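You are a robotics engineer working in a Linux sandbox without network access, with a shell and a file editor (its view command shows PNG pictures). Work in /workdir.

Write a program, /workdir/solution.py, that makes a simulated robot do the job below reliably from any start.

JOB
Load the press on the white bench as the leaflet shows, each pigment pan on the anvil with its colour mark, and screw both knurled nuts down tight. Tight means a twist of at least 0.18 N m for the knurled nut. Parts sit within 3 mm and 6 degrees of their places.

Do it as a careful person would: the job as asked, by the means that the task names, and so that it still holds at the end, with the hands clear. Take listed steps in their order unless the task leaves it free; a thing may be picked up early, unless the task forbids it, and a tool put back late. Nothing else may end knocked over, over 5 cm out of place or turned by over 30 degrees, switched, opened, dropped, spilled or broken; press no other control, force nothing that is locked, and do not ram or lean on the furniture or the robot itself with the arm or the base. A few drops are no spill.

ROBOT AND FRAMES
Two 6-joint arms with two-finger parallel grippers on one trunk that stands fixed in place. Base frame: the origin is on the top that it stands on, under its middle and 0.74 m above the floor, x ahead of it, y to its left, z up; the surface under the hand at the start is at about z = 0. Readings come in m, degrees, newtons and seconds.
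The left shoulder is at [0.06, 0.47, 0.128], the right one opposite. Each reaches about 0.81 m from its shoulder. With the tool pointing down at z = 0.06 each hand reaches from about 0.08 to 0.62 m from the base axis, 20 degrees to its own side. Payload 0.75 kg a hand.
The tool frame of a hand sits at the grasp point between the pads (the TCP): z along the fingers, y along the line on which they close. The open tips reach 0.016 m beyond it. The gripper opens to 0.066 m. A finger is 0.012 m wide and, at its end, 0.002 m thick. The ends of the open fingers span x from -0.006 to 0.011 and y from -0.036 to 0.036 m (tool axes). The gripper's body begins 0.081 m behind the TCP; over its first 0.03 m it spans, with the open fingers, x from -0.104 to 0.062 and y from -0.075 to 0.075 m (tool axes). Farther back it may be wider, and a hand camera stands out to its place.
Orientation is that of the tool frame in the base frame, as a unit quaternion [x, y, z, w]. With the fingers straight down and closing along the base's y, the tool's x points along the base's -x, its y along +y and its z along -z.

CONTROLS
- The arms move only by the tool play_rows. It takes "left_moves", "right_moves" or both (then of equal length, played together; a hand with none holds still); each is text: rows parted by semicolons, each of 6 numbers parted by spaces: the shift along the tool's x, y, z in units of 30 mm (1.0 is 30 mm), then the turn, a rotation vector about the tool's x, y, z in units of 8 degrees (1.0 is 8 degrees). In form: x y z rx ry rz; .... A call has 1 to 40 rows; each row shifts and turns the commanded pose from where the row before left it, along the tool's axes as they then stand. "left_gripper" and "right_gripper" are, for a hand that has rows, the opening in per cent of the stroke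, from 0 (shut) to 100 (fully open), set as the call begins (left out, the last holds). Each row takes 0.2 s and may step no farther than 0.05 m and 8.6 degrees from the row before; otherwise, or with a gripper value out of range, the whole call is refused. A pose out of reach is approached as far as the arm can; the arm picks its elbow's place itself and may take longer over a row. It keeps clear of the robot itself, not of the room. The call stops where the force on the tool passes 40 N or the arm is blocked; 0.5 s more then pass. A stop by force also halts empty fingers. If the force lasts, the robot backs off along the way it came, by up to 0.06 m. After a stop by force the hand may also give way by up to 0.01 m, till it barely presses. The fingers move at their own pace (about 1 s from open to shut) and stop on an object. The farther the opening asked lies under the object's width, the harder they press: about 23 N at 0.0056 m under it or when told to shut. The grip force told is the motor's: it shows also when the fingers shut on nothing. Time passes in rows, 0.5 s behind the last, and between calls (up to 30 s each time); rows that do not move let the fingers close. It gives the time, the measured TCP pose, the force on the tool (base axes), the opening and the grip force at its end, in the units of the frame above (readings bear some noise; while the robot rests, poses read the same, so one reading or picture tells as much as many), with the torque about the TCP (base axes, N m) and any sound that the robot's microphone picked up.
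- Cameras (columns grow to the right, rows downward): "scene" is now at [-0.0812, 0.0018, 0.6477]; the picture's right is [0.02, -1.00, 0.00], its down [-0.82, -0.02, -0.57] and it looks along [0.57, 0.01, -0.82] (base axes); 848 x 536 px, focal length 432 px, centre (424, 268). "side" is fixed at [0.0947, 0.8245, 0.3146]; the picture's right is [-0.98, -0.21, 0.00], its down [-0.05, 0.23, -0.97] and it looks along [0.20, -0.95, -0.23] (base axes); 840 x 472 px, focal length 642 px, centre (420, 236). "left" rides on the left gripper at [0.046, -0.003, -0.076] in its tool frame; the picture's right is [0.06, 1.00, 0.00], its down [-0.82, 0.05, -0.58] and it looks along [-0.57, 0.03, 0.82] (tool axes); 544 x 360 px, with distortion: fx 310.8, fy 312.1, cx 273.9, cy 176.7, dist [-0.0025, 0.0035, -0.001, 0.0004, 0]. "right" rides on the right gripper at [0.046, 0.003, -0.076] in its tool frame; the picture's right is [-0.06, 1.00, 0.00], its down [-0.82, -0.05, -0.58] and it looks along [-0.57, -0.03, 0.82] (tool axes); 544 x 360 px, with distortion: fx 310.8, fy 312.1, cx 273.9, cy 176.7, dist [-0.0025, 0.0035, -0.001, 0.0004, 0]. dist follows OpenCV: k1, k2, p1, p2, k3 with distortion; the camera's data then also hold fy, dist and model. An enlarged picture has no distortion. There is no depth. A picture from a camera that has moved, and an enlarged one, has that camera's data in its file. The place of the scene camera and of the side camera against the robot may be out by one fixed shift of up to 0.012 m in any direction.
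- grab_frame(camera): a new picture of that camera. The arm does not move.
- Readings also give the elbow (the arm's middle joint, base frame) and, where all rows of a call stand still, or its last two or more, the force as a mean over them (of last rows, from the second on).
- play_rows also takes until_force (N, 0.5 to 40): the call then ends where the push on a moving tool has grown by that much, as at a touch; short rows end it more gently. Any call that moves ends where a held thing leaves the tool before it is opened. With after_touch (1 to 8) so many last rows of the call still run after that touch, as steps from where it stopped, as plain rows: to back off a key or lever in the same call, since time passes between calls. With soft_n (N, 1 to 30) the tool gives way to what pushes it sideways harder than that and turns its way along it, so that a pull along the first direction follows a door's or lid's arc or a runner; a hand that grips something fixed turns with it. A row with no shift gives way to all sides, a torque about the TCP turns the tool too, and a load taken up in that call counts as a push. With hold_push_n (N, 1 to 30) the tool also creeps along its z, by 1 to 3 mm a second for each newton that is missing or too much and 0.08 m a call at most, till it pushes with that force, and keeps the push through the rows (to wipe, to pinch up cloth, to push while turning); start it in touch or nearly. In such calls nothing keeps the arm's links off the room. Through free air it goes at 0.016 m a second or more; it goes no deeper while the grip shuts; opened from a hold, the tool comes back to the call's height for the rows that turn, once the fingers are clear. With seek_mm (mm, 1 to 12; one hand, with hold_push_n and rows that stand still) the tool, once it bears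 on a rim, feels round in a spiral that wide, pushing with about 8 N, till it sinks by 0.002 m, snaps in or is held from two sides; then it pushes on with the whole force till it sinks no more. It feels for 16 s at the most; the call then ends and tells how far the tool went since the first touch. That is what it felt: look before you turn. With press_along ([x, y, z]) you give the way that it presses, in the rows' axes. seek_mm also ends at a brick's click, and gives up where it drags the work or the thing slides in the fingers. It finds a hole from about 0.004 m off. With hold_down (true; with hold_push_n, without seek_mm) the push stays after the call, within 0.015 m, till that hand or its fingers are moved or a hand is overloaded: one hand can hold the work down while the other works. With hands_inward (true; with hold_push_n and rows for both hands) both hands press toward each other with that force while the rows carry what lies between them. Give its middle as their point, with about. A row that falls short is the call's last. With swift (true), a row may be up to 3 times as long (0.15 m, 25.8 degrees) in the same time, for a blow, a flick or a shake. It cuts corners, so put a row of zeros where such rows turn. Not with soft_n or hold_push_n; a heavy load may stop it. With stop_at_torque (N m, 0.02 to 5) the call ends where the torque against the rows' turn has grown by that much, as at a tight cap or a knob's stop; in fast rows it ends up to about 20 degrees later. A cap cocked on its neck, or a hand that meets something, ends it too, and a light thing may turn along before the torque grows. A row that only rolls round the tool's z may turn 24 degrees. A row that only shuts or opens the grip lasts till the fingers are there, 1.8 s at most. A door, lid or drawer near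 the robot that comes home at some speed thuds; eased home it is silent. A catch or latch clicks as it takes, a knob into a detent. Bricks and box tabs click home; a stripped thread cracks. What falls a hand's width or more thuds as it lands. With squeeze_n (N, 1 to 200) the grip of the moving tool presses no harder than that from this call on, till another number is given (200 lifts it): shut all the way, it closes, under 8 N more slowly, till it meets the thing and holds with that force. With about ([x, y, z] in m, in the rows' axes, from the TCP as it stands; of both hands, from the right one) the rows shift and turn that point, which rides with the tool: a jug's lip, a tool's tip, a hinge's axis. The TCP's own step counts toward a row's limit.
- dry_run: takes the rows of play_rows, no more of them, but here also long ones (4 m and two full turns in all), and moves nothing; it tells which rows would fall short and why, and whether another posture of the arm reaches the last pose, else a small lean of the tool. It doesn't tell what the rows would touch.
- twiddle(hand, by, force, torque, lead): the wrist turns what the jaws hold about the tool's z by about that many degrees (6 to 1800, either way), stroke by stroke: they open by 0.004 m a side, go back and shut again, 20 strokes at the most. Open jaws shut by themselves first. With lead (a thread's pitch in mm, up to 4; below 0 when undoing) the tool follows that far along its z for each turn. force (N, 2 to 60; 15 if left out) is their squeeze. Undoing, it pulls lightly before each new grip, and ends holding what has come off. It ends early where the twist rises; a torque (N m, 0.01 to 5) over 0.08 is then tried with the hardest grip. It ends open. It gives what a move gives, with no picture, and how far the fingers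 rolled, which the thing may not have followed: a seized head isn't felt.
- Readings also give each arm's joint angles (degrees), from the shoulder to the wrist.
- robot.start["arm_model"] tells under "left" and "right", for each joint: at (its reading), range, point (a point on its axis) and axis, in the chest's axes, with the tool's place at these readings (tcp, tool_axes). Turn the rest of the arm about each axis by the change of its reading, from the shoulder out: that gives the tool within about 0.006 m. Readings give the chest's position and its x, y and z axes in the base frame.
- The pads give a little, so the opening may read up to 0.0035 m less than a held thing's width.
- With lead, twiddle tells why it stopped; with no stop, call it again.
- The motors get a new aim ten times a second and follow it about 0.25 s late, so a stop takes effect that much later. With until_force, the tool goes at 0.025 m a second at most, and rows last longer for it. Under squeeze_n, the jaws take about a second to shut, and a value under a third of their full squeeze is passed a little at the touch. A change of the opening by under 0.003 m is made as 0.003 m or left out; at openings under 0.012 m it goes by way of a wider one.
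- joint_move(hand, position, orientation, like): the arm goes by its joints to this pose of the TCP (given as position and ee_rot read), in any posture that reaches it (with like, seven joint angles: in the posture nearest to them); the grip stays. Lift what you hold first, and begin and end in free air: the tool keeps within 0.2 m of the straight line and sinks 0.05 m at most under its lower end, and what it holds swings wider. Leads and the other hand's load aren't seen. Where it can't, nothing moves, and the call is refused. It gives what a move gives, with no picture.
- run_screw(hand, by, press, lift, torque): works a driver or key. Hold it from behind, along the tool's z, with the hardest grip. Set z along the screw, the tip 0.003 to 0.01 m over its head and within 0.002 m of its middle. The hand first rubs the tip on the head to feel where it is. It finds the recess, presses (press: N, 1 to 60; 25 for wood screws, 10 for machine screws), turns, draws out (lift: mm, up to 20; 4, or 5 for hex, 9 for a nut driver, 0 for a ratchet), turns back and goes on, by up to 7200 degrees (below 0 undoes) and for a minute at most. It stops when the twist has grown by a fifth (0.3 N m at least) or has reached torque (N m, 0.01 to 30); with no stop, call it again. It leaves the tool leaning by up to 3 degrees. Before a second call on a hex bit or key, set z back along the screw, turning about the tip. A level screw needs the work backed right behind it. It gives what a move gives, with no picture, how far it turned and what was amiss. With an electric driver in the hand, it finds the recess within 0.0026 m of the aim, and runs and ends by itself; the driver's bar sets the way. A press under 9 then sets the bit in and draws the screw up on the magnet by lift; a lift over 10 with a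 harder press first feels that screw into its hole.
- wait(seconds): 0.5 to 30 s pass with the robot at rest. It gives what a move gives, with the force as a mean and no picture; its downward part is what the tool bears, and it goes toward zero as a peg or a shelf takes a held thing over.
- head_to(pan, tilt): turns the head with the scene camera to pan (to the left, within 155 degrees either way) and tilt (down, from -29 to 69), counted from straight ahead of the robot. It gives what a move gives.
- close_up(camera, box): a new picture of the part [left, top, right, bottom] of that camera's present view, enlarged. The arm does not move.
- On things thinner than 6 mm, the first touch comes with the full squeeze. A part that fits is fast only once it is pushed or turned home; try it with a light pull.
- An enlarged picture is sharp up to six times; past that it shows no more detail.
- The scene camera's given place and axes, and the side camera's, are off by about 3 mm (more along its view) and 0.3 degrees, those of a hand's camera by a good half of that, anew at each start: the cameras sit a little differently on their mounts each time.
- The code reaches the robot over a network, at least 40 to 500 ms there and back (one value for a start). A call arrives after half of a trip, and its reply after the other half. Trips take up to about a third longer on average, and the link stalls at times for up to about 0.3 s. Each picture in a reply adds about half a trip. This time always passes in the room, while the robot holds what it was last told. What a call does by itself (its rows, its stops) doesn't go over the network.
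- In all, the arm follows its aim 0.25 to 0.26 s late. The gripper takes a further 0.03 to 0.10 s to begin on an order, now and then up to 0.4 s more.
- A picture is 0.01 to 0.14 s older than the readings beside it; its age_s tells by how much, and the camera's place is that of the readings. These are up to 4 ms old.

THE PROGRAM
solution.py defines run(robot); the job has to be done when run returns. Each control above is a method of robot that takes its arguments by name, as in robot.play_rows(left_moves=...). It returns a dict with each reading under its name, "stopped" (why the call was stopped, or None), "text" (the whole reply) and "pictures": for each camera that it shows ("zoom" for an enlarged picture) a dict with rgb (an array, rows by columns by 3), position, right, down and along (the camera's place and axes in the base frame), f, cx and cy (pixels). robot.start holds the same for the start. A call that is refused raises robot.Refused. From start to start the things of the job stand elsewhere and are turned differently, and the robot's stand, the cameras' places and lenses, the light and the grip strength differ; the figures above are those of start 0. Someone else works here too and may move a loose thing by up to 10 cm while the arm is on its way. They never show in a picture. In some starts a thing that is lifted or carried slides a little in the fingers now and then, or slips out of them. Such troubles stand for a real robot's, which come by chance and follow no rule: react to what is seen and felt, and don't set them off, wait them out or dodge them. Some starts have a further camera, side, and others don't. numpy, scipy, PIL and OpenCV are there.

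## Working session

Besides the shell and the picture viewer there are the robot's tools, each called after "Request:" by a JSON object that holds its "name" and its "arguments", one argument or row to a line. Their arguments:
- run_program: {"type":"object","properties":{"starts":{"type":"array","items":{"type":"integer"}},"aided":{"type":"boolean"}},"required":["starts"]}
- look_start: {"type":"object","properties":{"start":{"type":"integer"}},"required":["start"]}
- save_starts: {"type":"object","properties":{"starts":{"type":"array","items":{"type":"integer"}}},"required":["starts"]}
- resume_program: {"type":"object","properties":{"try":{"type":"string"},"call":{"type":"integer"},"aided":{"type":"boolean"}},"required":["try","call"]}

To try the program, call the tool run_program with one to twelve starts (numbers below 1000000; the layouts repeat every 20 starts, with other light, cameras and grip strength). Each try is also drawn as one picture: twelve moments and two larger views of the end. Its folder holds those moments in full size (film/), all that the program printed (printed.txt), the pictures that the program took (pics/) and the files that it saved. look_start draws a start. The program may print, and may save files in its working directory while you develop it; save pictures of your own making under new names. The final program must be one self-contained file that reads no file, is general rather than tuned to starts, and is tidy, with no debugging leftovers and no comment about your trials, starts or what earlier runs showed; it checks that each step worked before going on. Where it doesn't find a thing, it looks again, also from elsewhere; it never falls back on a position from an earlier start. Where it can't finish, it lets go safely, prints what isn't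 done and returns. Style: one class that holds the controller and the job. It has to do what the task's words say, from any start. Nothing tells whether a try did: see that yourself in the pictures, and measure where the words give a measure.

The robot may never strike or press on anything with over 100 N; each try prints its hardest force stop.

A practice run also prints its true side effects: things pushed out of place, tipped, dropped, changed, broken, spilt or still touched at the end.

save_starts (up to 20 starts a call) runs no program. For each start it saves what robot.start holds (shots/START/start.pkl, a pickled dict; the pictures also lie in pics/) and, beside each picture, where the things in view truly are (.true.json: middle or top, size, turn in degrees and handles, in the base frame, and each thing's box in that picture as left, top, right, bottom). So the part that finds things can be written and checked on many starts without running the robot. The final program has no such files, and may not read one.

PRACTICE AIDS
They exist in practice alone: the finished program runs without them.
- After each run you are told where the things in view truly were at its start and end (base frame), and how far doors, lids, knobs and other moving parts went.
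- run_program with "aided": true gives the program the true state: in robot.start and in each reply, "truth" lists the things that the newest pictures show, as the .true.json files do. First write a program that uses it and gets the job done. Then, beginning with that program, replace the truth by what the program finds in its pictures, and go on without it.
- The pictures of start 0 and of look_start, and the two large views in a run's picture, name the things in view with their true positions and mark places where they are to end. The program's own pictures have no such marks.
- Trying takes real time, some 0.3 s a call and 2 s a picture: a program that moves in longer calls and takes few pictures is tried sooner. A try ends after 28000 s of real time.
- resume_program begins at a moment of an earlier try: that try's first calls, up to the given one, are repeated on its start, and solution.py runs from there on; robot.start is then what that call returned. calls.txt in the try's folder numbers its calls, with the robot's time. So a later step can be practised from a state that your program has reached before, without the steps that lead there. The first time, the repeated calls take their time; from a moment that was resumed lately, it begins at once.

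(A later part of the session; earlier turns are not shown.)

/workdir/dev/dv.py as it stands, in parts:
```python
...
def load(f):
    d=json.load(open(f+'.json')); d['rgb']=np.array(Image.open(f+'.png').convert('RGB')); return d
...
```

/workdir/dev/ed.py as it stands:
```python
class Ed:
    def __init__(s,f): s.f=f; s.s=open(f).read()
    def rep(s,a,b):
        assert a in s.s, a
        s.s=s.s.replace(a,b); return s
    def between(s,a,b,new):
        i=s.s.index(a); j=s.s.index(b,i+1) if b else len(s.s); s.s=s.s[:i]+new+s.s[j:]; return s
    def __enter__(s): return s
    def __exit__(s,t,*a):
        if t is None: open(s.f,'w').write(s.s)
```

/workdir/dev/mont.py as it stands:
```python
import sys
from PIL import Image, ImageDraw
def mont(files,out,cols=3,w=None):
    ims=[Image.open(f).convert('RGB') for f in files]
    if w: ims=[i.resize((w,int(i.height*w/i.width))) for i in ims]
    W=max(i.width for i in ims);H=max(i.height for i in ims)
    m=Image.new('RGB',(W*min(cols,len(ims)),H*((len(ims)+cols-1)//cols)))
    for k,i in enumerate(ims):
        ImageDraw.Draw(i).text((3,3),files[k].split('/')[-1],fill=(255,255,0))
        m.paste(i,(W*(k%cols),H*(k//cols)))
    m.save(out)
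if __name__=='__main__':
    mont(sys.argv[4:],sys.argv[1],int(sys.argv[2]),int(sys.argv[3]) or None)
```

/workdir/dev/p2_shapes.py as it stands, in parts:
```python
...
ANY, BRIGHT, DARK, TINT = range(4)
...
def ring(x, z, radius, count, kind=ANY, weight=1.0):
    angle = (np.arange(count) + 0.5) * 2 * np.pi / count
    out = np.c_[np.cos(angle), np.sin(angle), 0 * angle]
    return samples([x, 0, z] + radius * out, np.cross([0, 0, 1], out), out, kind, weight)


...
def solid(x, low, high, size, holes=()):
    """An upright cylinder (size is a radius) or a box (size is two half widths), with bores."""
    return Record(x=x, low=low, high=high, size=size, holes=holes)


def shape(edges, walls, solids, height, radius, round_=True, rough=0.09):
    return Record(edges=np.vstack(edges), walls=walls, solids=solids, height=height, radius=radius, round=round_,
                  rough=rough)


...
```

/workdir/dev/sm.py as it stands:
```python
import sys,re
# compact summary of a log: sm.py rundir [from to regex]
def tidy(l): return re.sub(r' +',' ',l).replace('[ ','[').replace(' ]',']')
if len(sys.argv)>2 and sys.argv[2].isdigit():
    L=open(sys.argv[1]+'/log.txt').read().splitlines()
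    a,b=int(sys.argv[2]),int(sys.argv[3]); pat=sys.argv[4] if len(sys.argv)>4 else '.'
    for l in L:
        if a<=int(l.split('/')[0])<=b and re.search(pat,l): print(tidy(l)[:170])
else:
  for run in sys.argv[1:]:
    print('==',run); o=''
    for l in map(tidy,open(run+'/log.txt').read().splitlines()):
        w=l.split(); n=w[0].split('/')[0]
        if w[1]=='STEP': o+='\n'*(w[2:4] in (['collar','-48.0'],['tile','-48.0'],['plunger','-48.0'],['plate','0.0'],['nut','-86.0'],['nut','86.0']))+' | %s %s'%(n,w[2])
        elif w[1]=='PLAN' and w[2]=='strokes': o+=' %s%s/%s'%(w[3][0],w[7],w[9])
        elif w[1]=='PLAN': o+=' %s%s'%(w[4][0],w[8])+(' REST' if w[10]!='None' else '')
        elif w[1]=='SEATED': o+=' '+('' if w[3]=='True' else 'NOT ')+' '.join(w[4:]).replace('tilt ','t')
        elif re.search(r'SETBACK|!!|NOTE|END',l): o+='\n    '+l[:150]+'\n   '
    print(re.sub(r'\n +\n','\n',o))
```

```bash
cd /workdir/dev && python3 - <<'E'
import pickle,numpy as np
np.set_printoptions(precision=2,suppress=True,linewidth=200)
R=pickle.load(open('/tmp/t8.pkl','rb'))
for r in R:
    if r[4]<=.38 or r[5][4,0]<.5 or abs(r[5][4,5])>5: print(r[0],r[1],r[3],'sdz %.1f'%r[2],'old %.2f'%r[4],' | '.join('%.2f/%d/%d %.1f %.1f %.1f'%tuple(x) for x in r[5][[0,2,4]]))
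for name,sel in (('held',lambda r:r[3]),('other',lambda r:not r[3])):
    G=np.array([r[5] for r in R if r[4]>.38 and sel(r)]); print(name,len(G),np.median(G[...,5],0),np.median(G[...,2],0), np.median(G[...,0],0))
E
```

```text
13 121 False sdz 2.2 old 0.40 0.40/28/197 -22.2 96.6 77.1 | 0.44/27/207 -23.9 99.7 80.3 | 0.31/57/271 -26.9 113.8 86.1
13 147 False sdz 1.7 old 0.53 0.53/32/223 -17.7 520.6 123.0 | 0.31/33/202 -10.0 494.4 123.1 | 0.38/22/249 -6.8 492.3 117.6
13 157 False sdz 1.8 old 0.16 0.16/46/245 -4.9 118.5 84.1 | 0.16/41/247 -5.3 119.9 85.1 | 0.16/49/254 -2.6 111.4 76.1
13 187 False sdz 5.3 old 0.64 0.64/16/72 -50.8 37.0 -2.8 | 0.34/19/79 -49.2 33.5 -7.8 | 0.24/41/85 -52.7 41.6 -3.7
13 199 False sdz 4.6 old 0.35 0.35/67/91 -59.1 59.1 9.2 | 0.21/58/80 -42.8 40.6 -5.0 | 0.34/81/89 -48.1 54.2 5.2
13 241 False sdz 1.4 old 0.52 0.52/60/250 26.1 178.3 115.3 | 0.52/53/271 22.4 167.2 105.1 | 0.55/60/272 23.2 170.0 106.9
13 244 False sdz 1.4 old 0.45 0.45/77/264 17.5 138.4 77.3 | 0.37/71/282 13.7 138.3 70.3 | 0.38/73/278 13.8 137.9 70.3
13 248 False sdz 1.4 old 0.16 0.16/73/218 12.2 120.0 45.5 | 0.25/57/198 13.9 119.7 51.7 | 0.41/74/323 12.3 137.3 51.4
13 266 False sdz 0.8 old 0.20 0.20/35/387 4.8 181.6 119.0 | 0.19/24/367 4.6 180.1 118.7 | 0.19/14/228 5.3 156.1 103.8
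13 292 False sdz 0.9 old 0.12 0.12/33/243 12.2 142.8 85.0 | 0.11/33/244 11.6 135.9 81.5 | 0.13/33/244 11.5 133.8 80.5
17 31 False sdz 2.5 old 0.36 0.36/17/214 33.0 114.2 81.1 | 0.43/14/208 36.6 107.1 76.1 | 0.40/35/286 29.3 88.7 52.9
17 103 False sdz 1.7 old 0.18 0.18/77/329 33.2 114.9 77.6 | 0.12/52/260 35.9 96.5 72.2 | 0.21/72/331 33.0 114.2 76.9
17 127 False sdz 1.7 old 0.22 0.22/18/220 -15.1 528.3 137.6 | 0.61/10/237 -9.4 519.1 132.9 | 0.58/31/479 5.1 499.4 116.8
17 548 False sdz 0.4 old 0.12 0.12/96/20 -1.8 6.3 -0.3 | 0.15/88/37 -3.1 5.8 -3.4 | 0.12/91/36 -4.1 7.4 -1.4
19 517 False sdz 1.8 old 0.69 0.69/26/1 4.7 -1.9 5.1 | 0.58/20/2 5.3 -2.1 5.7 | 0.58/21/3 6.7 -2.8 7.4
19 703 False sdz 2.8 old 0.13 0.13/102/11 -13.0 -7.6 -6.6 | 0.14/90/7 -16.4 1.4 1.9 | 0.14/94/6 -14.4 1.7 -1.3
t8 332 False sdz 4.0 old 0.79 0.79/104/0 1.4 -0.6 -2.8 | 0.78/97/1 2.5 -0.1 -4.9 | 0.77/99/1 3.2 0.1 -6.3
t8 332 False sdz 3.6 old 0.13 0.13/17/60 7.2 9.6 11.6 | 0.12/19/96 8.6 12.3 7.6 | 0.11/11/57 1.5 10.8 16.7
t8 507 False sdz 1.3 old 0.52 0.52/44/97 13.1 -16.5 11.3 | 0.55/39/81 1.5 -9.5 -6.8 | 0.60/41/84 1.1 -9.2 -8.0
t8 677 False sdz 2.0 old 0.27 0.27/26/309 -17.1 354.2 161.7 | 0.23/21/281 -7.3 320.7 150.6 | 0.28/32/293 -6.6 329.6 152.2
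t8 679 False sdz 2.2 old 0.18 0.18/47/268 -70.4 348.3 136.9 | 0.42/12/255 -68.7 355.9 147.1 | 0.40/17/283 -63.1 341.7 134.3
t8 683 False sdz 1.7 old 0.44 0.44/11/280 -91.3 407.5 169.3 | 0.24/54/360 -82.0 370.4 133.5 | 0.33/16/287 -67.0 346.9 145.0
t8 700 False sdz 1.7 old 0.55 0.55/33/4 -10.8 40.8 17.8 | 0.67/31/3 -8.4 30.3 14.5 | 0.73/34/2 -5.6 19.1 9.9
t8 766 False sdz 0.4 old 0.22 0.22/71/17 -0.3 0.6 -2.6 | 0.29/80/3 0.6 -0.9 -0.3 | 0.30/84/5 0.6 -1.3 0.1
t8 908 False sdz 0.4 old 0.19 0.19/98/36 2.5 -7.8 -0.1 | 0.25/91/40 2.5 -7.5 -1.5 | 0.26/93/41 2.3 -7.4 -1.7
t8 981 False sdz 1.0 old 0.55 0.55/102/11 0.3 -1.0 -2.9 | 0.69/63/14 -0.1 0.1 -4.6 | 0.73/65/17 -0.1 0.2 -5.1
t8 1012 False sdz 0.9 old 0.56 0.56/103/11 -0.4 0.4 -4.1 | 0.70/90/13 -0.4 0.4 -4.3 | 0.70/79/17 -0.6 0.7 -5.0
t8 1017 False sdz 0.7 old 0.18 0.18/100/27 -1.7 -7.5 -0.8 | 0.21/93/29 -2.0 -5.8 -2.1 | 0.22/97/11 -1.5 -4.4 1.1
t8 1031 False sdz 1.6 old 0.59 0.59/97/5 -2.6 0.3 -3.6 | 0.70/80/7 -2.3 0.8 -4.5 | 0.72/82/9 -2.1 1.1 -5.1
held 19 [-0.12 -0.25 -0.67 -0.89 -0.9  -0.95] [0.26 0.53 0.91 1.49 1.57 1.44] [0.69 0.74 0.74 0.74 0.75 0.72]
other 238 [ 0.24  0.64 -0.22 -0.71 -0.65 -1.  ] [0.56 0.96 0.71 1.4  1.35 1.69] [0.62 0.7  0.72 0.72 0.74 0.67]
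```

```bash
cd /workdir/dev && python3 - <<'E'
from ed import Ed
with Ed('p2_shapes.py') as e:
    e.between('    "nut": shape(','}\n\n\ndef joined','''    "nut": shape([ring(0, 15, 13.55, 56, ANY, (1, 0.4)), ring(0, 15, 4.3, 32), ring(0, 5.5, 14.1, 48, ANY, 0.8)],
                 [(0, 6, 14, 14.1, 2, ANY)], [solid(0, 5.5, 14.2, 14.1, [(0, 4.3)]), solid(0, 0, 5.5, 7.6, [(0, 4.3)])],
                 15.0, 14.4, rough=0.25),
''')
E
cd ..; python3 dev/sm.py runs/031_start19 373 700 'PLAN|see press|see plate|held|SETBACK|lower ->|sight|insert|put_down|slide' | cut -c1-125 | head -120
```

```text
373/817 PLAN plate 0.0 right cost 2.0 lean 0 rest None 0.0s
375/823 see plate ok 0.88/153/1 [0.6 -1.1 2.4 0.2 0.3 0.2] sd [3.9 3.9 2.2 0.9 0.9 1.2]
375/823 see press NO 0.58/371/5 [0.1 -0.6 0.9 -0.4 -0.1 -0.] sd [2.3 2.4 1.7 0.4 0.5 0.6]
377/828 see plate ok 0.90/151/3 [-0.9 0. 0.2 0.1 0.1 -0.3] sd [0.8 0.8 1.3 0.5 0.4 0.2]
380/835 sight
382/841 see plate ok 0.79/143/1 [-0.3 -0.1 -0.5 -0.2 -0.1 -0.3] sd [0.8 0.6 0.9 1. 1.4 1.5]
382/841 held [-0.5 -0. 1. 0.4 0.1 0.1]
383/841 see press ok 0.79/42/3 [-2.3 -0.1 -0.5 -0.1 0.3 0.1] sd [2.3 2.3 1.4 0.6 0.6 0.5]
385/846 see press ok 0.69/22/7 [-0.7 -0. -3.7 -0.2 -0.9 0.1] sd [1. 0.6 1.3 0.4 0.5 0.2]
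387/851 see press ok 0.70/145/8 [1.6 0.1 2.1 0.4 0.2 -0.3] sd [1.1 0.8 1.3 0.4 0.5 0.2]
387/851 insert
390/859 see plate ok 0.79/143/0 [0.1 -0. -0.2 -0. -0.1 0.] sd [0.5 0.1 0.7 0.4 1. 0.1]
390/859 held [-0.5 -0. 1.1 0.4 0. 0.1]
397/874 lower -> 6.0
397/874 SETBACK the guide plate has not found both posts
398/876 sight
400/879 see plate ok 0.78/143/1 [0.1 -0. -0.1 0. -0.8 0.] sd [0.5 0.1 0.6 0.4 1. 0.1]
400/879 held [-0.3 -0.1 1.1 0.4 -0.8 0.1]
401/879 see press ok 0.80/44/4 [-0.3 0.1 0.6 0. -0.2 0.3] sd [2.2 2.1 1. 0.3 0.3 1.]
403/884 see press ok 0.79/32/7 [0.5 -0.6 -0.9 -0.4 -0.3 0.1] sd [1. 0.6 1. 0.3 0.4 0.2]
405/889 see press ok 0.71/140/6 [0.4 0.1 1.6 0.1 0.3 -0.3] sd [0.9 0.7 0.9 0.2 0.3 0.2]
405/889 insert
410/902 see plate ok 0.78/143/0 [0. -0. 0. 0. -0. 0.] sd [0.5 0.1 0.6 0.3 1. 0.1]
410/902 held [-0.3 -0.1 1.1 0.4 -0.8 0.1]
419/922 lower -> 5.9
419/922 SETBACK the guide plate has not found both posts
420/924 sight
422/927 see plate ok 0.79/143/1 [-0. 0. 0.2 0. -0.9 -0.] sd [0.5 0.1 0.6 0.3 1. 0.1]
422/927 held [-0.1 -0.1 0.9 0.3 -1.7 0.1]
423/927 see press ok 0.78/46/3 [-0.6 0.5 0. -0.1 -0.2 0.2] sd [2.2 2.1 0.9 0.3 0.3 1.]
425/932 see press NO 0.65/17/8 [-0.9 -0. -4.4 -0.1 -0.3 0.1] sd [0.9 0.6 1. 0.3 0.3 0.2]
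427/937 see press ok 0.68/145/7 [0.9 -0.5 1.5 0.1 0.1 -0.4] sd [1. 0.7 0.8 0.2 0.2 0.3]
427/937 insert
429/941 see plate ok 0.78/143/0 [-0. 0. 0. -0. -0. 0.] sd [0.5 0.1 0.6 0.3 1. 0.1]
429/941 held [-0.1 -0.1 0.9 0.3 -1.7 0.1]
441/970 lower -> 5.8
441/970 SETBACK the guide plate has not found both posts
442/972 sight
444/975 see plate ok 0.77/143/1 [0.1 -0. -0.1 0. -0.9 0.1] sd [0.5 0.1 0.6 0.3 1. 0.1]
444/975 held [0.1 -0.1 0.9 0.3 -2.6 0.1]
445/975 see press ok 0.79/47/2 [-1. -0.2 -1.6 -0.1 0. -0.1] sd [2.2 2.2 1. 0.3 0.4 1.]
447/980 see press ok 0.83/28/10 [0.6 -0.6 2.2 0.1 0.4 -0.] sd [0.9 0.5 1. 0.3 0.4 0.2]
449/984 see press ok 0.67/142/5 [0.2 0.3 1.2 0.2 0.1 -0.1] sd [1. 0.8 0.7 0.2 0.2 0.2]
449/984 insert
453/994 see plate ok 0.78/143/0 [-0.1 0. 0.2 -0. 0.1 -0.] sd [0.5 0.1 0.6 0.3 1. 0.1]
453/994 held [0.1 -0. 0.8 0.3 -2.5 0.1]
457/1002 lower -> 5.8
457/1002 SETBACK the guide plate has not found both posts
458/1004 put_down
460/1010 see plate ok 0.87/143/1 [0.2 -0. -0.2 0.2 -0.6 0.1] sd [0.5 0.1 0.6 0.3 1. 0.1]
460/1010 held [0.2 -0.1 0.8 0.2 -3.1 0.]
461/1010 see press NO 0.57/119/3 [2.1 -2.6 -0.6 -0. 0.3 -0.3] sd [3.1 3.2 1.3 0.3 0.4 1.2]
470/1027 lower -> 9.1
473/1031 see plate ok 0.89/151/1 [0.5 0.6 -0.4 -0.2 0.3 0.5] sd [4. 4.1 1. 0.5 0.4 2.1]
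473/1031 see press NO 0.55/96/6 [-0.1 2.7 2. -0.5 -0.2 0.3] sd [3. 3. 1. 0.3 0.3 1.2]
473/1031 PLAN plate 0.0 right cost 1.9 lean 0 rest None 0.0s
475/1035 see plate ok 0.88/150/0 [-0. -0.6 0.1 -0.2 0. 0.2] sd [2.1 2.1 0.8 0.4 0.3 1.]
475/1035 see press NO 0.59/382/4 [1.6 -1.2 0. -0.1 -0.1 -0.1] sd [2.9 3. 1. 0.3 0.3 1.2]
478/1043 see plate ok 0.89/151/2 [-0.1 -0.1 0.3 -0.1 -0.1 -0.3] sd [0.8 0.8 0.7 0.3 0.3 0.2]
482/1053 sight
484/1058 see plate ok 0.84/144/1 [-0.4 -0.2 -0.6 -0.4 -0.2 -0.3] sd [0.8 0.6 0.8 1. 1.4 1.5]
484/1058 held [-1. -0.2 0.1 0. -0.2 0.2]
485/1058 see press ok 0.63/164/5 [0.5 0.4 -0.7 0.1 -0.1 0.1] sd [3. 2.9 1.5 0.6 0.6 1.1]
487/1063 see press ok 0.69/134/5 [-0.3 -0.1 0.1 0.2 0.1 0.] sd [0.8 0.8 1.2 0.4 0.4 0.3]
489/1068 see press ok 0.70/20/11 [0.8 0.2 -2.2 -0.1 0.8 0.1] sd [0.7 0.6 1.1 0.3 0.3 0.2]
489/1068 insert
492/1074 see plate ok 0.84/143/2 [0.1 0.1 -0.3 -0. -0.1 0.1] sd [0.5 0.1 0.7 0.4 1. 0.1]
492/1074 held [-1. -0.1 0.3 0. -0.3 0.1]
496/1083 lower -> -1.1
497/1083 see plate ok 0.86/143/1 [-0.2 0.1 0.3 0. 0.2 0.1] sd [0.5 0.1 0.6 0.3 1. 0.1]
497/1083 held [-0.9 -0.1 0.2 -0. -0.1 0.1]
497/1083 slide_down
506/1097 lower -> -0.7
511/1105 lower -> 1.1
514/1108 see press ok 0.81/130/3 [-0.3 0.2 0.3 0.1 -0.1 -0.1] sd [1. 0.9 1. 0.3 0.3 0.4]
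515/1108 see plate ok 0.69/116/1 [-0.5 -0.1 -0.9 0.1 0.2 0.4] sd [1.5 1.5 1.7 3. 3. 1.]
515/1108 PLAN bar 0.0 right cost 2.0 lean 0 rest None 0.0s
517/1115 see press NO 0.50/19/36 [-7.9 12.3 -4.9 -0.4 -0. -0.1] sd [3. 3.3 2.7 0.4 0.5 0.7]
523/1130 sight
525/1137 held [0.4 -0.1 -0.9 0.3 -0.1 -0.3]
526/1137 see press ok 0.82/46/4 [0.5 0.7 -0.6 0.1 0.7 -0.2] sd [1.7 1.6 0.9 0.3 0.4 0.5]
529/1144 see press ok 0.88/33/3 [-0.5 -0.1 -0.7 -0. 0.6 0.] sd [0.5 0.4 0.9 0.3 0.3 0.2]
531/1148 see press ok 0.70/63/5 [-0.9 0.1 0.5 0.3 0.1 -0.1] sd [0.8 0.7 0.7 0.2 0.2 0.2]
531/1148 insert
536/1160 held [0.5 -0.1 -1. 0.5 -0.1 -0.3]
548/1189 lower -> 0.4
549/1189 held [0.5 -0.1 -1. 0.6 -0.1 -0.2]
549/1189 slide_down
560/1206 lower -> 2.4
569/1220 lower -> 4.4
578/1234 lower -> 4.2
589/1252 lower -> 4.1
598/1266 lower -> 4.0
608/1281 lower -> 4.3
616/1293 lower -> 4.1
620/1300 lower -> 26.2
638/1327 lower -> 4.1
648/1342 lower -> 4.0
660/1360 lower -> 2.2
670/1376 lower -> 4.0
670/1376 SETBACK the pressure bar does not go down
671/1378 sight
673/1380 held [0.4 -0.1 -0.9 0.4 0.2 -0.2]
674/1380 see press ok 0.87/42/2 [-0.2 -0.9 -0. -0.2 0.4 0.4] sd [2.1 2.1 0.7 0.2 0.2 1.]
677/1387 see press ok 0.87/36/1 [-0.2 0.3 -0.8 0.2 0.2 -0.2] sd [0.9 0.8 0.8 0.3 0.3 0.3]
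679/1392 see press ok 0.69/62/10 [0.3 0.6 1. 0.1 -0.2 -0.5] sd [0.6 0.6 0.8 0.3 0.2 0.2]
679/1392 insert
681/1396 held [0.9 -0.2 1.3 0.2 0.2 -0.2]
688/1411 lower -> -4.5
689/1411 held [1.1 -0.2 2.1 0.1 -0.1 -0.2]
689/1411 slide_down
693/1418 lower -> 0.1
693/1418 lower -> 0.1
696/1421 see press ok 0.72/140/1 [0.1 -0.1 0.3 0. 0.3 0.1] sd [0.9 0.9 0.8 0.3 0.3 0.4]
697/1421 PLAN nut -86.0 right cost 1.3 lean 8 rest None 0.1s
699/1429 see press NO 0.67/16/6 [-1.4 1.9 4. -0.4 -0. -0.4] sd [1.6 1.6 1.5 0.3 0.3 0.4]
```

```bash
cd /workdir && R=runs/031_start19; python3 dev/mont.py /tmp/m.png 3 520 $R/o0382.jpg $R/o0383.jpg $R/o0385.jpg $R/o0387.jpg $R/o0390.jpg $R/o0485.jpg $R/o0487.jpg $R/o0489.jpg $R/o0492.jpg; python3 dev/sm.py $R 387 397 | cut -c1-150
```

```text
387/851 see press ok 0.70/145/8 [1.6 0.1 2.1 0.4 0.2 -0.3] sd [1.1 0.8 1.3 0.4 0.5 0.2]
387/851 see bar NO 0.37/11/48 [26.6 6.2 15.9 -0.2 -0.2 0.6] sd [1.1 1.7 1.9 0.4 0.4 0.4]
387/851 err [2.6 1.2 1. -1.5 -2.9 1.]
387/851 insert
387/851 settle 1.0 1.2 0.5
388/856 ap z114.2 miss [0. 0.9 1.7 0.5 -0.2 0.] bias [0. 0. 0. 0. 0. 0.] F [-4.2 -6.6 1.5] w34.8 post [35. 91. -90.]
389/859 ap z114.2 miss [-0.2 0.2 -0.2 -0.1 0.1 0.1] bias [-0. 0.7 1.5 0.5 -0.2 0.] F [-3.2 -3.6 2.3] w34.8 post [35. 90. -90.]
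390/859 see plate ok 0.79/143/0 [0.1 -0. -0.2 -0. -0.1 0.] sd [0.5 0.1 0.7 0.4 1. 0.1]
390/859 held [-0.5 -0. 1.1 0.4 0. 0.1]
390/859 settle 0.5 1.2 0.25
391/862 ap z112.8 miss [0.5 0.3 -0.9 -0.2 0.1 0.1] bias [-0. 0.7 1.5 0.5 -0.2 0.] F [2.1 2.7 3.6] w34.8 post [36. 90. -90.]
392/865 ap z112.8 miss [-0.2 0.6 -0.6 0.1 -0.1 0.] bias [0.4 1. 0.7 0.3 -0. 0.1] F [1.5 1.5 4.2] w34.8 post [35. 91. -89.]
393/868 ap z112.8 miss [0. 1.6 0.4 0.4 -0.1 0.] bias [0.3 1.4 0.2 0.4 -0.1 0.1] F [-4.9 -8.9 2.4] w34.8 post [35. 91. -89.]
394/870 ap z112.8 miss [-0.2 -0.4 0.5 -0.3 0.2 -0.] bias [0.3 2. 0.4 0.6 -0.1 0.1] F [-0.3 -0.1 5.1] w34.8 post [36. 90. -89.]
394/870 lower 2.5
395/872 mv 2 z109.9 miss [-0.5 -0.6 -2. -0.3 0.2 0.1] bias [0.3 1.9 0.4 0.4 -0.1 0.1] F [-6.7 -11.7 2.4] w34.8 post [36. 90. -90.]
396/873 mv 2 z107.4 miss [-0.5 -0.6 -4.4 -0.3 0.2 0.1] bias [0.1 1.7 0.4 0.3 -0. 0.2] F [2.9 3.1 10.4] w34.8 post [36. 90. -90.]
397/874 mv 2 z104.9 miss [-0.6 -0.7 -6.9 -0.4 0.1 0.1] bias [-0.1 1.5 0.4 0.2 0.1 0.2] F [-8.9 -14.6 4.7] w34.8 post [36. 90. -89.]
397/874 lower -> 6.0
397/874 SETBACK the guide plate has not found both posts
```

View /tmp/m.png

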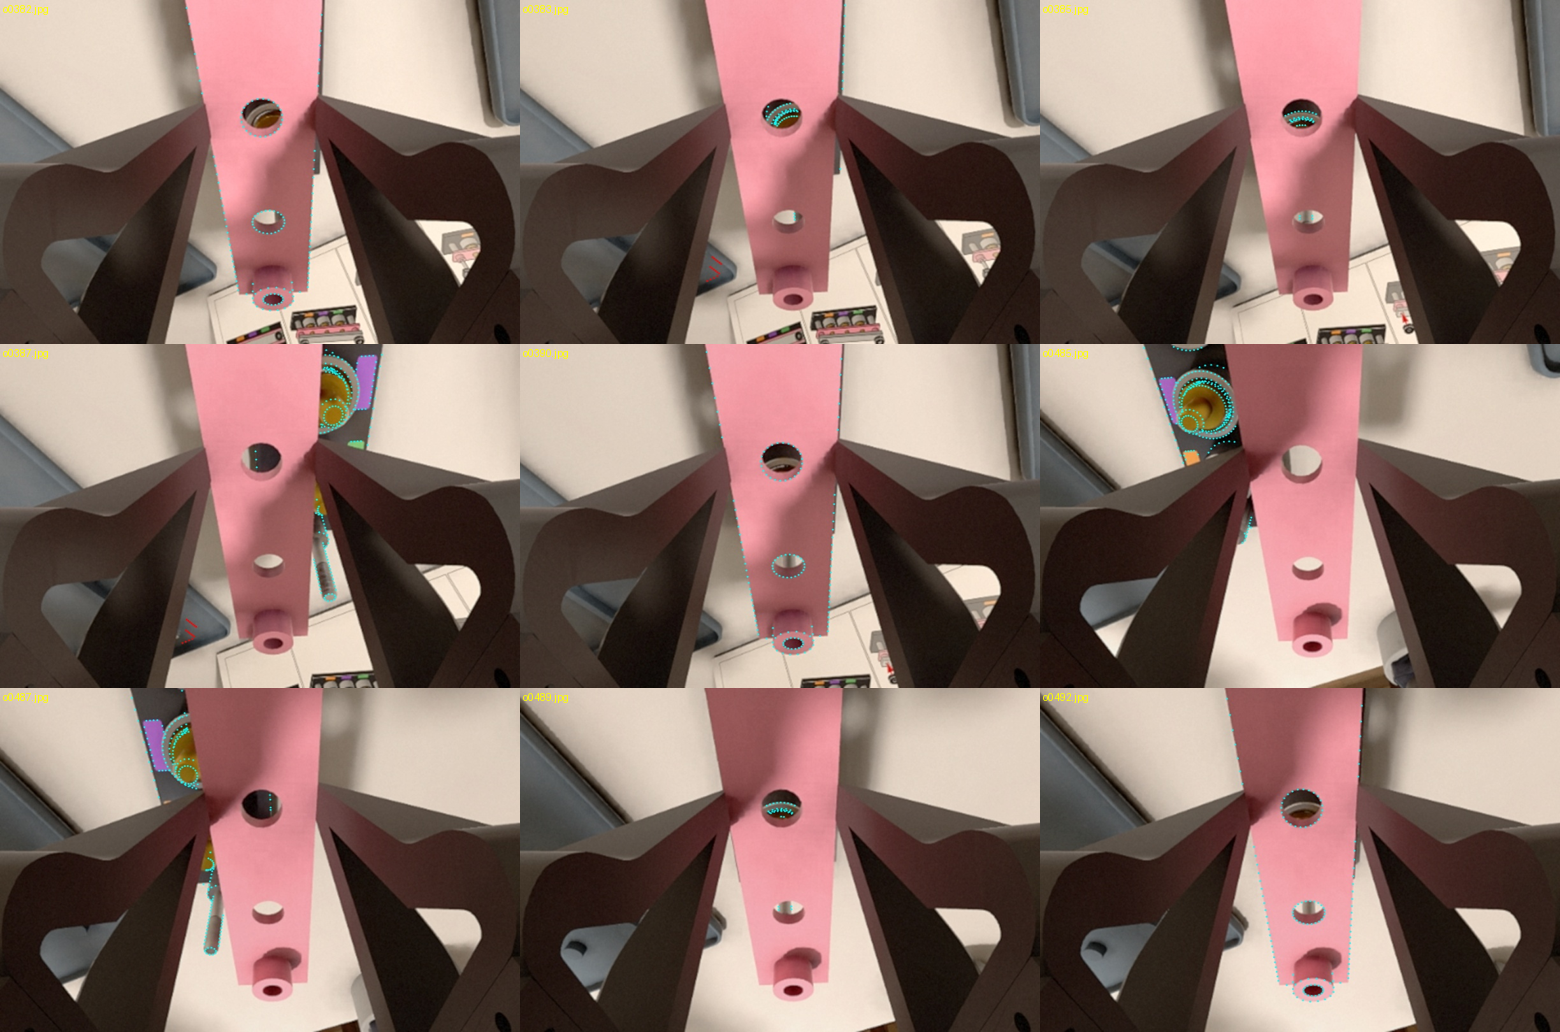

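```bash
cd /workdir && R=runs/031_start19; python3 dev/sm.py $R 549 600 'mv|lower' | cut -c1-135;  python3 dev/sm.py $R 648 693 'mv|lower|ap ' | cut -c1-135
```

```text
549/1189 lower 3 9
550/1191 mv 2 z102.2 miss [-1.2 -0.3 -0.5 0.1 0. 0.2] bias [0.3 0.9 2.8 0.8 -0.2 0.] F [0.7 2.1 3.6] w23.2 post [37. 89. -90.]
551/1192 mv 2 z99.2 miss [-0.7 0.4 1.7 0.3 -0.2 0.2] bias [-0.1 0.8 2.8 0.8 -0.2 0.1] F [2.3 3. 2.9] w23.2 post [38. 88. -90.]
552/1194 mv 2 z96.2 miss [0.2 0.8 7.6 0.2 -0.4 -0.2] bias [-0.4 1. 2.8 0.9 -0.3 0.2] F [5.3 11.1 1.2] w23.2 post [39. 86. -90.]
553/1196 mv 2 z93.2 miss [-0.3 0.3 3.3 0.1 0. -0.] bias [-0.4 1.3 2.8 1. -0.4 0.1] F [-9.7 -16.8 -3.4] w23.2 post [39. 86. -90.]
554/1198 mv 2 z90.2 miss [-0.5 -0.4 0.5 -0.1 0.1 0.2] bias [-0.5 1.4 2.8 1. -0.4 0.1] F [2. 3.1 4.4] w23.2 post [39. 86. -90.]
555/1199 mv 2 z87.2 miss [-0.6 -0.2 1.5 -0.1 0.1 -0.] bias [-0.7 1.2 2.8 1. -0.4 0.2] F [6.5 10.1 8.6] w23.2 post [40. 85. -90.]
556/1200 mv 2 z84.8 miss [-0.7 -0.2 -0.9 -0.2 0.2 -0.1] bias [-0.9 1.2 2.8 0.9 -0.4 0.2] F [6.9 11.3 11.3] w23.2 post [40. 85. -90.]
557/1202 mv 2 z82.4 miss [-0.6 -0.3 -3.4 -0.6 0.3 0.1] bias [-1.2 1.1 2.8 0.8 -0.3 0.1] F [6.9 11.1 10.9] w23.2 post [41. 84. -90.]
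558/1203 mv 2 z79.9 miss [-0.6 -0.2 -5.8 -0.6 0.3 0.1] bias [-1.4 1.1 2.8 0.6 -0.2 0.2] F [-7.7 -13.1 3.] w23.2 post [41. 84. -90.]
559/1205 mv 2 z77.5 miss [-0.6 -0.2 -8.2 -0.6 0.3 0.1] bias [-1.6 1. 2.8 0.4 -0. 0.2] F [-4.7 -7. 8.1] w23.2 post [41. 84. -90.]
560/1206 mv 2 z75.1 miss [-0.7 -0.2 -10.6 -0.3 0.2 0.1] bias [-1.8 1. 2.8 0.1 0.1 0.2] F [-6.6 -15. 8.5] w23.2 post [41. 85. -90.]
560/1206 lower -> 2.4
561/1208 mv 2 z94.7 miss [0.6 -1.1 -6.5 -0.6 0.3 -0.2] bias [0.6 0.7 2.8 0.7 -0.1 -0.1] F [-0.3 -0.6 -7.2] w23.2 post [38. 87. -90.]
561/1208 lower 3 9
562/1209 mv 2 z98.2 miss [-0.1 1.5 2.2 0.5 -0.2 0.1] bias [0.9 0.3 2.8 0.4 -0. -0.1] F [-7.9 -13.9 -3.] w23.2 post [38. 88. -90.]
563/1211 mv 2 z95.2 miss [-0.5 0.9 1.8 0.6 -0.2 -0.] bias [0.8 0.9 2.8 0.6 -0.1 -0.1] F [-2.4 -3.7 0.8] w23.2 post [38. 88. -90.]
564/1212 mv 2 z92.2 miss [-1.1 0. 2.6 0.3 -0.2 0.1] bias [0.6 1.2 2.8 0.9 -0.2 -0.1] F [3.4 6.4 5.] w23.2 post [39. 87. -90.]
565/1214 mv 2 z89.2 miss [-1. -0.2 1.5 -0.1 0.1 0.2] bias [0.2 1.2 2.8 1. -0.3 -0.1] F [3.2 5.2 4.3] w23.2 post [40. 85. -90.]
566/1216 mv 2 z86.2 miss [-1.1 -0.2 -1.5 -0.2 0.2 0.2] bias [-0.2 1.1 2.8 0.9 -0.2 -0.] F [3.3 4.9 6.9] w23.2 post [40. 85. -90.]
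567/1217 mv 2 z83.2 miss [-1.1 -0.2 -4.5 -0.5 0.3 0.2] bias [-0.6 1.1 2.8 0.8 -0.2 0.1] F [5.8 9.1 12.9] w23.2 post [40. 85. -90.]
568/1218 mv 2 z80.2 miss [-1.1 -0.2 -7.5 -0.5 0.4 0.2] bias [-1. 1. 2.8 0.7 -0. 0.1] F [4.2 7.2 14.8] w23.2 post [41. 85. -90.]
569/1220 mv 2 z77.2 miss [-1.1 -0.2 -10.5 -0.6 0.2 0.2] bias [-1.4 1. 2.8 0.4 0.1 0.2] F [-1.6 -3. 12.4] w23.2 post [41. 85. -90.]
569/1220 lower -> 4.4
570/1222 mv 2 z96.7 miss [-1.4 0. -4.5 -0.5 0.2 -0.1] bias [0.6 0.7 2.8 0.7 -0.1 -0.1] F [1.3 -0.5 -6.9] w23.2 post [38. 87. -90.]
570/1222 lower 3 9
571/1223 mv 2 z98.2 miss [-0.9 1.2 2.9 0.6 -0.2 0.1] bias [0.1 0.7 2.8 0.5 -0.1 -0.1] F [-9.6 -17.6 -3.] w23.2 post [38. 88. -90.]
572/1225 mv 2 z95.2 miss [-1.6 0.2 2.1 0.3 -0. 0.1] bias [-0.3 1.2 2.8 0.7 -0.2 -0.1] F [3.1 4.1 2.4] w23.2 post [38. 87. -90.]
573/1226 mv 2 z92.2 miss [-1.1 0.9 3.5 0.5 -0.1 0.1] bias [-0.9 1.2 2.8 0.8 -0.2 -0.] F [4.5 6.6 2.2] w23.2 post [39. 87. -90.]
574/1228 mv 2 z89.2 miss [-1.4 0.6 1.6 -0.1 0.2 0.2] bias [-1.4 1.5 2.8 1. -0.2 -0.] F [2.7 5. 4.3] w23.2 post [40. 85. -90.]
575/1230 mv 2 z86.2 miss [-1.6 0.2 -1.4 -0.3 0.3 0.2] bias [-1.9 1.8 2.8 1. -0.2 0.1] F [6.8 11.8 10.] w23.2 post [40. 85. -90.]
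576/1231 mv 2 z83.2 miss [-1.6 0.2 -4.4 -0.3 0.3 0.2] bias [-2.5 1.9 2.8 0.9 -0. 0.2] F [-6.2 -11.1 3.] w23.2 post [40. 85. -90.]
577/1233 mv 2 z80.2 miss [-1.7 0.2 -7.3 -0.4 0.4 0.2] bias [-3.1 2.1 2.8 0.7 0.1 0.2] F [4.7 7.1 15.] w23.2 post [41. 85. -90.]
578/1234 mv 2 z77.2 miss [-1.7 0.3 -10.3 -0.6 0.4 0.2] bias [-3.8 2.2 2.8 0.6 0.3 0.3] F [4.2 5.4 17.1] w23.2 post [41. 84. -90.]
578/1234 lower -> 4.2
579/1236 mv 2 z96.5 miss [-0. 0.1 -10.6 -0.6 0.3 -0.1] bias [0.6 0.7 2.8 0.7 -0.1 -0.1] F [-9.4 -15.8 -8.5] w23.2 post [37. 88. -90.]
579/1236 lower 3 9
580/1237 mv 2 z104.1 miss [-0.2 0.3 1.7 0.7 -0.4 -0.] bias [0.7 0.8 2.8 0.4 -0. -0.1] F [-6.4 -9.4 -1.3] w23.2 post [35. 90. -90.]
581/1239 mv 2 z101.1 miss [-0.1 0.2 5.4 0.7 -0.4 -0.] bias [0.5 0.8 2.8 0.7 -0.2 -0.1] F [4.7 9. 2.9] w23.2 post [36. 89. -90.]
582/1241 mv 2 z98.1 miss [-0.4 0.5 6.5 0.4 -0.2 0.1] bias [0.4 0.8 2.8 1. -0.3 -0.1] F [2.3 3.8 0.2] w23.2 post [38. 87. -90.]
583/1242 mv 2 z95.1 miss [-0.4 0.5 6.9 0.2 -0. 0.1] bias [0.2 1. 2.8 1.1 -0.4 -0.1] F [4.9 10.2 2.7] w23.2 post [39. 86. -90.]
584/1244 mv 2 z92.1 miss [-0.2 0.5 4.6 0.2 -0. 0.1] bias [0.1 1.2 2.8 1.2 -0.4 -0.1] F [4.6 7.3 4.5] w23.2 post [39. 86. -90.]
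585/1246 mv 2 z89.1 miss [-0.3 0.5 1.6 -0.1 0.1 0.2] bias [-0. 1.4 2.8 1.3 -0.4 -0.] F [6.2 11.5 8.7] w23.2 post [40. 85. -90.]
586/1248 mv 2 z86.1 miss [-0.3 0.5 -1.4 -0.2 0.2 0.2] bias [-0.1 1.6 2.8 1.2 -0.4 0.] F [-10.6 -17.1 1.8] w23.2 post [40. 85. -90.]
587/1249 mv 2 z83.1 miss [-0.4 0.5 -4.4 -0.2 0.2 0.2] bias [-0.2 1.8 2.8 1.1 -0.3 0.1] F [3. 2.4 11.1] w23.2 post [40. 85. -90.]
588/1250 mv 2 z80.1 miss [-0.4 0.4 -7.3 -0.3 0.2 0.2] bias [-0.4 2. 2.8 1. -0.2 0.2] F [3.3 4. 16.5] w23.2 post [40. 85. -90.]
589/1252 mv 2 z77.1 miss [-0.4 0.4 -10.3 -0.3 0.2 0.2] bias [-0.5 2.2 2.8 0.9 -0.1 0.3] F [-2.8 -5.7 15.9] w23.2 post [40. 85. -90.]
589/1252 lower -> 4.1
590/1254 mv 2 z96.4 miss [-1. -1.4 -3.7 -0.4 0.1 -0.1] bias [0.6 0.7 2.8 0.7 -0.1 -0.1] F [1.8 3. -7.7] w23.2 post [38. 87. -90.]
590/1254 lower 3 9
591/1255 mv 2 z97.1 miss [-1.6 -0. -1.3 -0. 0. -0.2] bias [0.3 0.2 2.8 0.5 -0.1 -0.1] F [-0.3 0.7 3.2] w23.2 post [38. 87. -90.]
592/1257 mv 2 z94.1 miss [-1.4 0.9 1.6 0.2 -0. 0.1] bias [-0.4 0.2 2.8 0.5 -0.1 -0.2] F [2. 5.3 2.9] w23.2 post [39. 87. -90.]
593/1258 mv 2 z91.1 miss [-1.6 0.3 0.3 0.1 0. 0.1] bias [-1. 0.5 2.8 0.6 -0.1 -0.1] F [1.1 2.4 3.5] w23.2 post [39. 86. -90.]
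594/1260 mv 2 z88.1 miss [-1.5 0.5 -0.1 0.1 0. 0.1] bias [-1.6 0.6 2.8 0.6 -0.1 -0.1] F [1.8 2.1 3.1] w23.2 post [40. 86. -90.]
595/1261 mv 2 z85.1 miss [-1.4 0.9 1.4 0.1 0. 0.2] bias [-2.2 0.8 2.8 0.6 -0.1 -0.1] F [2.2 4.4 5.6] w23.2 post [41. 85. -90.]
596/1263 mv 2 z84.1 miss [-0.5 -0.4 -5.2 -0.3 0.2 -0.2] bias [-2.8 1.2 2.8 0.7 -0.1 0.] F [10.3 16.4 -2.8] w23.2 post [41. 85. -90.]
597/1264 mv 2 z81.1 miss [-0.7 -0.2 -6.3 -0.2 0.2 -0.1] bias [-3. 1. 2.8 0.5 0. -0.1] F [1. 2. 9.9] w23.2 post [41. 85. -90.]
598/1266 mv 2 z78.1 miss [-0.8 -0.5 -9.2 -0.3 0.2 -0.2] bias [-3.2 1. 2.8 0.4 0.1 -0.1] F [3.3 7.1 15.3] w23.2 post [41. 85. -90.]
598/1266 lower -> 4.0
599/1267 mv 2 z96.3 miss [0.3 -0.4 -9.1 -0.4 0.3 -0.1] bias [0.6 0.7 2.8 0.7 -0.1 -0.1] F [-6. -11.3 -8.5] w23.2 post [37. 88. -90.]
599/1267 lower 3 9
600/1269 mv 2 z102.4 miss [-0.2 0.2 2.4 0.6 -0.4 -0.1] bias [0.8 0.6 2.8 0.5 -0. -0.1] F [-7.2 -9.3 -1.] w23.2 post [36. 89. -90.]
648/1342 mv 2 z77.1 miss [-2.5 0.7 -10.2 -0.4 0.4 0.2] bias [-8.2 3.7 2.8 1.1 0. 0.3] F [4.2 2.2 17.5] w23.2 post [40. 85. -90.]
648/1342 lower -> 4.0
649/1344 mv 2 z96.3 miss [0.4 -1.5 -6.6 -0.3 0.2 -0.1] bias [0.6 0.7 2.8 0.7 -0.1 -0.1] F [-6.8 -10.4 -8.4] w23.2 post [37. 88. -90.]
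649/1344 lower 3 9
650/1345 mv 2 z99.9 miss [-1.1 -0.5 -0.1 0.4 -0.2 -0.] bias [0.8 0.1 2.8 0.5 -0. -0.1] F [0.7 1.4 3.9] w23.2 post [36. 89. -90.]
651/1346 mv 2 z96.9 miss [-1.6 -0.3 -0.8 0.4 -0.2 -0.] bias [0.3 -0.1 2.8 0.7 -0.1 -0.1] F [-0.4 1. 5.6] w23.2 post [37. 89. -90.]
652/1348 mv 2 z93.9 miss [-1.5 -0.2 1.6 0.4 -0.3 0.1] bias [-0.3 -0.3 2.8 0.8 -0.2 -0.1] F [-0.2 -0.3 1.9] w23.2 post [38. 88. -90.]
653/1350 mv 2 z90.9 miss [-1.4 0.1 6.5 0.4 -0.3 -0.1] bias [-0.9 -0.4 2.8 1. -0.3 -0.1] F [7.4 12.1 2.] w23.2 post [39. 86. -89.]
654/1351 mv 2 z89.8 miss [-1.3 -0.4 -3.7 -0.6 0.3 0.1] bias [-1.5 -0.5 2.8 1.1 -0.4 -0.2] F [6.8 9.9 -3.7] w23.2 post [40. 86. -90.]
655/1353 mv 2 z86.8 miss [-1.6 -0.2 -0.3 -0.2 0.3 0.1] bias [-2. -0.6 2.8 0.9 -0.3 -0.1] F [0.1 0.4 2.8] w23.2 post [40. 85. -90.]
656/1354 mv 2 z83.8 miss [-1.4 0.1 -1.8 -0.1 0.3 -0.2] bias [-2.6 -0.6 2.8 0.8 -0.2 -0.1] F [-8.3 -14.1 -0.1] w23.2 post [40. 85. -90.]
657/1356 mv 2 z81.5 miss [-1.4 -0. -4. -0.1 0.3 -0.2] bias [-3.1 -0.6 2.8 0.8 -0.1 -0.1] F [-3. -5. 7.2] w23.2 post [40. 85. -90.]
658/1357 mv 2 z79.2 miss [-1.6 -0.1 -6.3 -0.3 0.3 -0.1] bias [-3.7 -0.6 2.8 0.7 0. -0.2] F [6.1 9.5 13.5] w23.2 post [40. 85. -90.]
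659/1358 mv 2 z77.0 miss [-1.6 -0.2 -8.5 -0.4 0.4 -0.1] bias [-4.3 -0.6 2.8 0.6 0.2 -0.2] F [0.8 0.4 11.8] w23.2 post [41. 84. -90.]
660/1360 mv 2 z74.8 miss [-1.6 -0.3 -10.7 -0.5 0.4 0.1] bias [-4.9 -0.7 2.8 0.5 0.3 -0.3] F [-4.1 -6.3 9.2] w23.2 post [41. 84. -90.]
660/1360 lower -> 2.2
661/1362 mv 2 z94.5 miss [-2.8 0.3 -10. -0.3 0.2 -0.2] bias [0.6 0.7 2.8 0.7 -0.1 -0.1] F [-6.8 -13. -7.7] w23.2 post [37. 88. -90.]
661/1362 lower 3 9
662/1363 mv 2 z101.5 miss [-2.9 0.5 1.5 0.4 -0.2 -0.] bias [-0.4 0.8 2.8 0.5 -0. -0.1] F [-5.9 -9.1 -0.4] w23.2 post [36. 89. -90.]
663/1365 mv 2 z98.5 miss [-2.8 0.5 -1.2 0.5 -0.3 -0.] bias [-1.6 1. 2.8 0.7 -0.1 -0.2] F [-0.3 -0.8 4.2] w23.2 post [36. 89. -90.]
664/1366 mv 2 z95.5 miss [-1.9 0.2 6.7 0.5 -0.2 0.4] bias [-2.8 1.1 2.8 0.9 -0.2 -0.2] F [-0.9 -3.4 -0.9] w23.2 post [38. 87. -90.]
665/1368 mv 2 z92.5 miss [-1.8 -0.3 4.8 0.1 0.1 0.2] bias [-3.5 1.1 2.8 1.1 -0.3 0.] F [11. 16.8 6.8] w23.2 post [39. 86. -90.]
666/1370 mv 2 z89.5 miss [-1.6 -0.2 0.1 -0.1 0.2 0.2] bias [-4.2 1. 2.8 1.1 -0.3 0.1] F [-1.6 -3.1 1.8] w23.2 post [39. 86. -90.]
667/1371 mv 2 z86.5 miss [-1.6 -0.2 -0.9 -0.1 0.2 0.2] bias [-4.8 0.9 2.8 1.1 -0.2 0.2] F [6.2 8.9 8.3] w23.2 post [40. 85. -90.]
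668/1373 mv 2 z83.5 miss [-1.6 -0.2 -3.9 -0.4 0.4 0.2] bias [-5.4 0.9 2.8 1. -0.1 0.3] F [5. 7.4 10.] w23.2 post [40. 85. -90.]
669/1374 mv 2 z80.5 miss [-1.6 -0.2 -6.9 -0.4 0.4 0.2] bias [-6. 0.8 2.8 0.8 0. 0.3] F [2.8 4.2 12.4] w23.2 post [40. 85. -90.]
670/1376 mv 2 z77.5 miss [-1.6 -0.2 -9.8 -0.5 0.4 0.3] bias [-6.6 0.8 2.8 0.7 0.2 0.4] F [4.8 6. 16.5] w23.2 post [41. 84. -90.]
670/1376 lower -> 4.0
671/1378 mv 4 z117.3 miss [3.9 -3. -2.5 -0.2 0.1 -0.6] bias [-6.6 0.8 2.8 0.7 0.2 0.4] F [2.4 3.9 -8.1] w23.2 post [35. 90. -90.]
672/1380 mv 8 z133.3 miss [-1.2 -1.3 1.8 0.5 -0.1 -0.1] bias [0. 0. 0. 0. 0. 0.] F [-0.7 -2.5 1.5] w23.2 post [31. 95. -90.]
675/1385 ap z116.4 miss [-1.3 -1.8 2.5 0.6 -0.2 -0.3] bias [0. 0. 0. 0. 0. 0.] F [2.3 3.5 2.6] w23.2 post [31. 93. -90.]
676/1387 ap z116.4 miss [0.1 -0. -1.8 0. 0.1 0.1] bias [-1.2 -1.7 2.3 0.5 -0.1 -0.3] F [1.1 1.3 4.] w23.2 post [33. 92. -90.]
678/1392 ap z116.3 miss [-0.4 0.2 -1.7 -0. 0. -0.] bias [-1.2 -1.7 2.3 0.5 -0.1 -0.3] F [0.8 1.5 4.] w23.2 post [46. 86. -90.]
680/1396 ap z113.3 miss [0.3 0.5 -0.6 0.1 -0. 0.2] bias [-1.2 -1.7 2.3 0.5 -0.1 -0.3] F [2. 2. 3.8] w23.2 post [34. 91. -91.]
682/1399 ap z114.0 miss [0.3 0.9 -1.4 0. -0.1 -0.2] bias [-1.2 -1.7 2.3 0.5 -0.1 -0.3] F [1.5 1.7 3.2] w23.2 post [34. 92. -90.]
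683/1402 ap z114.0 miss [-0.5 -0.6 -0.7 0.1 0.1 0.4] bias [-1. -0.9 1. 0.5 -0.2 -0.5] F [0.8 2.1 2.1] w23.2 post [33. 92. -90.]
684/1404 ap z114.0 miss [0.4 0.6 0.6 0. -0. 0.1] bias [-1.2 -1.3 0.5 0.6 -0.1 -0.2] F [-1.9 -2.2 1.7] w23.2 post [34. 91. -90.]
685/1407 ap z114.0 miss [-0.2 0. 1.1 0. -0.1 -0.1] bias [-1.1 -1. 0.7 0.6 -0.2 -0.2] F [-1.9 -1.9 2.3] w23.2 post [34. 91. -90.]
685/1407 lower 2.5
686/1408 mv 2 z110.5 miss [-0.3 -0.4 0. 0. -0. 0.] bias [-1.2 -1. 0.7 0.6 -0.2 -0.2] F [-0.5 2. 3.9] w23.2 post [34. 91. -90.]
687/1410 mv 2 z108.0 miss [-0.4 -0.7 -0.9 0. -0.1 -0.1] bias [-1.3 -1.2 0.7 0.6 -0.2 -0.2] F [0.3 1.3 3.8] w23.2 post [34. 91. -90.]
688/1411 mv 2 z106.1 miss [-0. 0.4 3.6 0.3 -0.1 0.] bias [-1.5 -1.4 0.7 0.6 -0.2 -0.3] F [3.1 6.2 2.9] w23.2 post [36. 90. -90.]
688/1411 lower -> -4.5
689/1411 lower 3 9
690/1413 mv 2 z99.5 miss [0.3 0.2 1.9 0.1 -0.2 0.] bias [-1.5 -1.3 0.7 0.8 -0.1 -0.3] F [-0.6 0.5 1.1] w23.2 post [36. 89. -90.]
691/1415 mv 2 z96.5 miss [0.2 -0. 1.4 0.1 -0.2 0.] bias [-1.4 -1.3 0.7 0.8 -0.2 -0.2] F [1.4 1.9 2.4] w23.2 post [37. 89. -90.]
692/1416 mv 2 z93.5 miss [-0.2 -0. 2.2 0.1 -0.2 0.] bias [-1.3 -1.3 0.7 0.9 -0.3 -0.2] F [2. 4.1 4.2] w23.2 post [37. 88. -90.]
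693/1418 mv 2 z90.5 miss [0. 0.2 4.1 -0.4 0.2 -0.2] bias [-1.4 -1.3 0.7 1. -0.4 -0.2] F [8.9 14.9 8.8] w23.2 post [40. 86. -89.]
693/1418 lower -> 0.1
693/1418 lower 3.5 12 0
693/1418 lower -> 0.1
```

```bash
cd /workdir && for R in runs/027_start6 runs/027_start16 runs/031_start13 runs/031_start17 runs/031_start19; do echo $R; grep -E -B1 'stroke from.* z 7[56]\.' $R/log.txt | grep -E 'stroke from|sweep' | sed -E 's/ +/ /g; s/.*sweep.* (-?[0-9.]+) ?\] F.*(T [-0-9.]+ w[0-9.]+).*/ lag \1 \2/; s/.*stroke from.*(z [0-9.]+ .*)/ \1 ||/' | tr -d '\n' | sed 's/False/F/g; s/True/T/g' | cut -c1-900; echo; done
```

```text
runs/027_start6
 z 76.2 F F || z 75.7 F T || z 75.7 T T || z 76.2 F F || z 75.8 F T || z 75.8 T T || z 76.0 T T ||

runs/027_start16
 z 76.2 F F || z 75.8 F T || z 75.8 T T || z 76.2 F F || z 75.9 F T || z 75.8 T T || z 76.0 T T ||

runs/031_start13
 z 76.3 F T || z 76.2 T T || z 76.8 F F || z 76.5 F F || z 76.2 F T || z 76.1 T T || z 76.0 T T ||

runs/031_start17
 z 76.2 F F || z 75.8 F T || z 75.8 T T || z 76.8 F F || z 76.5 F F || z 76.2 F T || z 76.1 T T || z 75.9 T T ||

runs/031_start19
 z 76.5 F F || z 76.1 F F || z 76.1 F T || z 76.1 T T || z 76.3 F F || z 75.7 F T || z 75.7 T T || z 76.0 T T ||
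```

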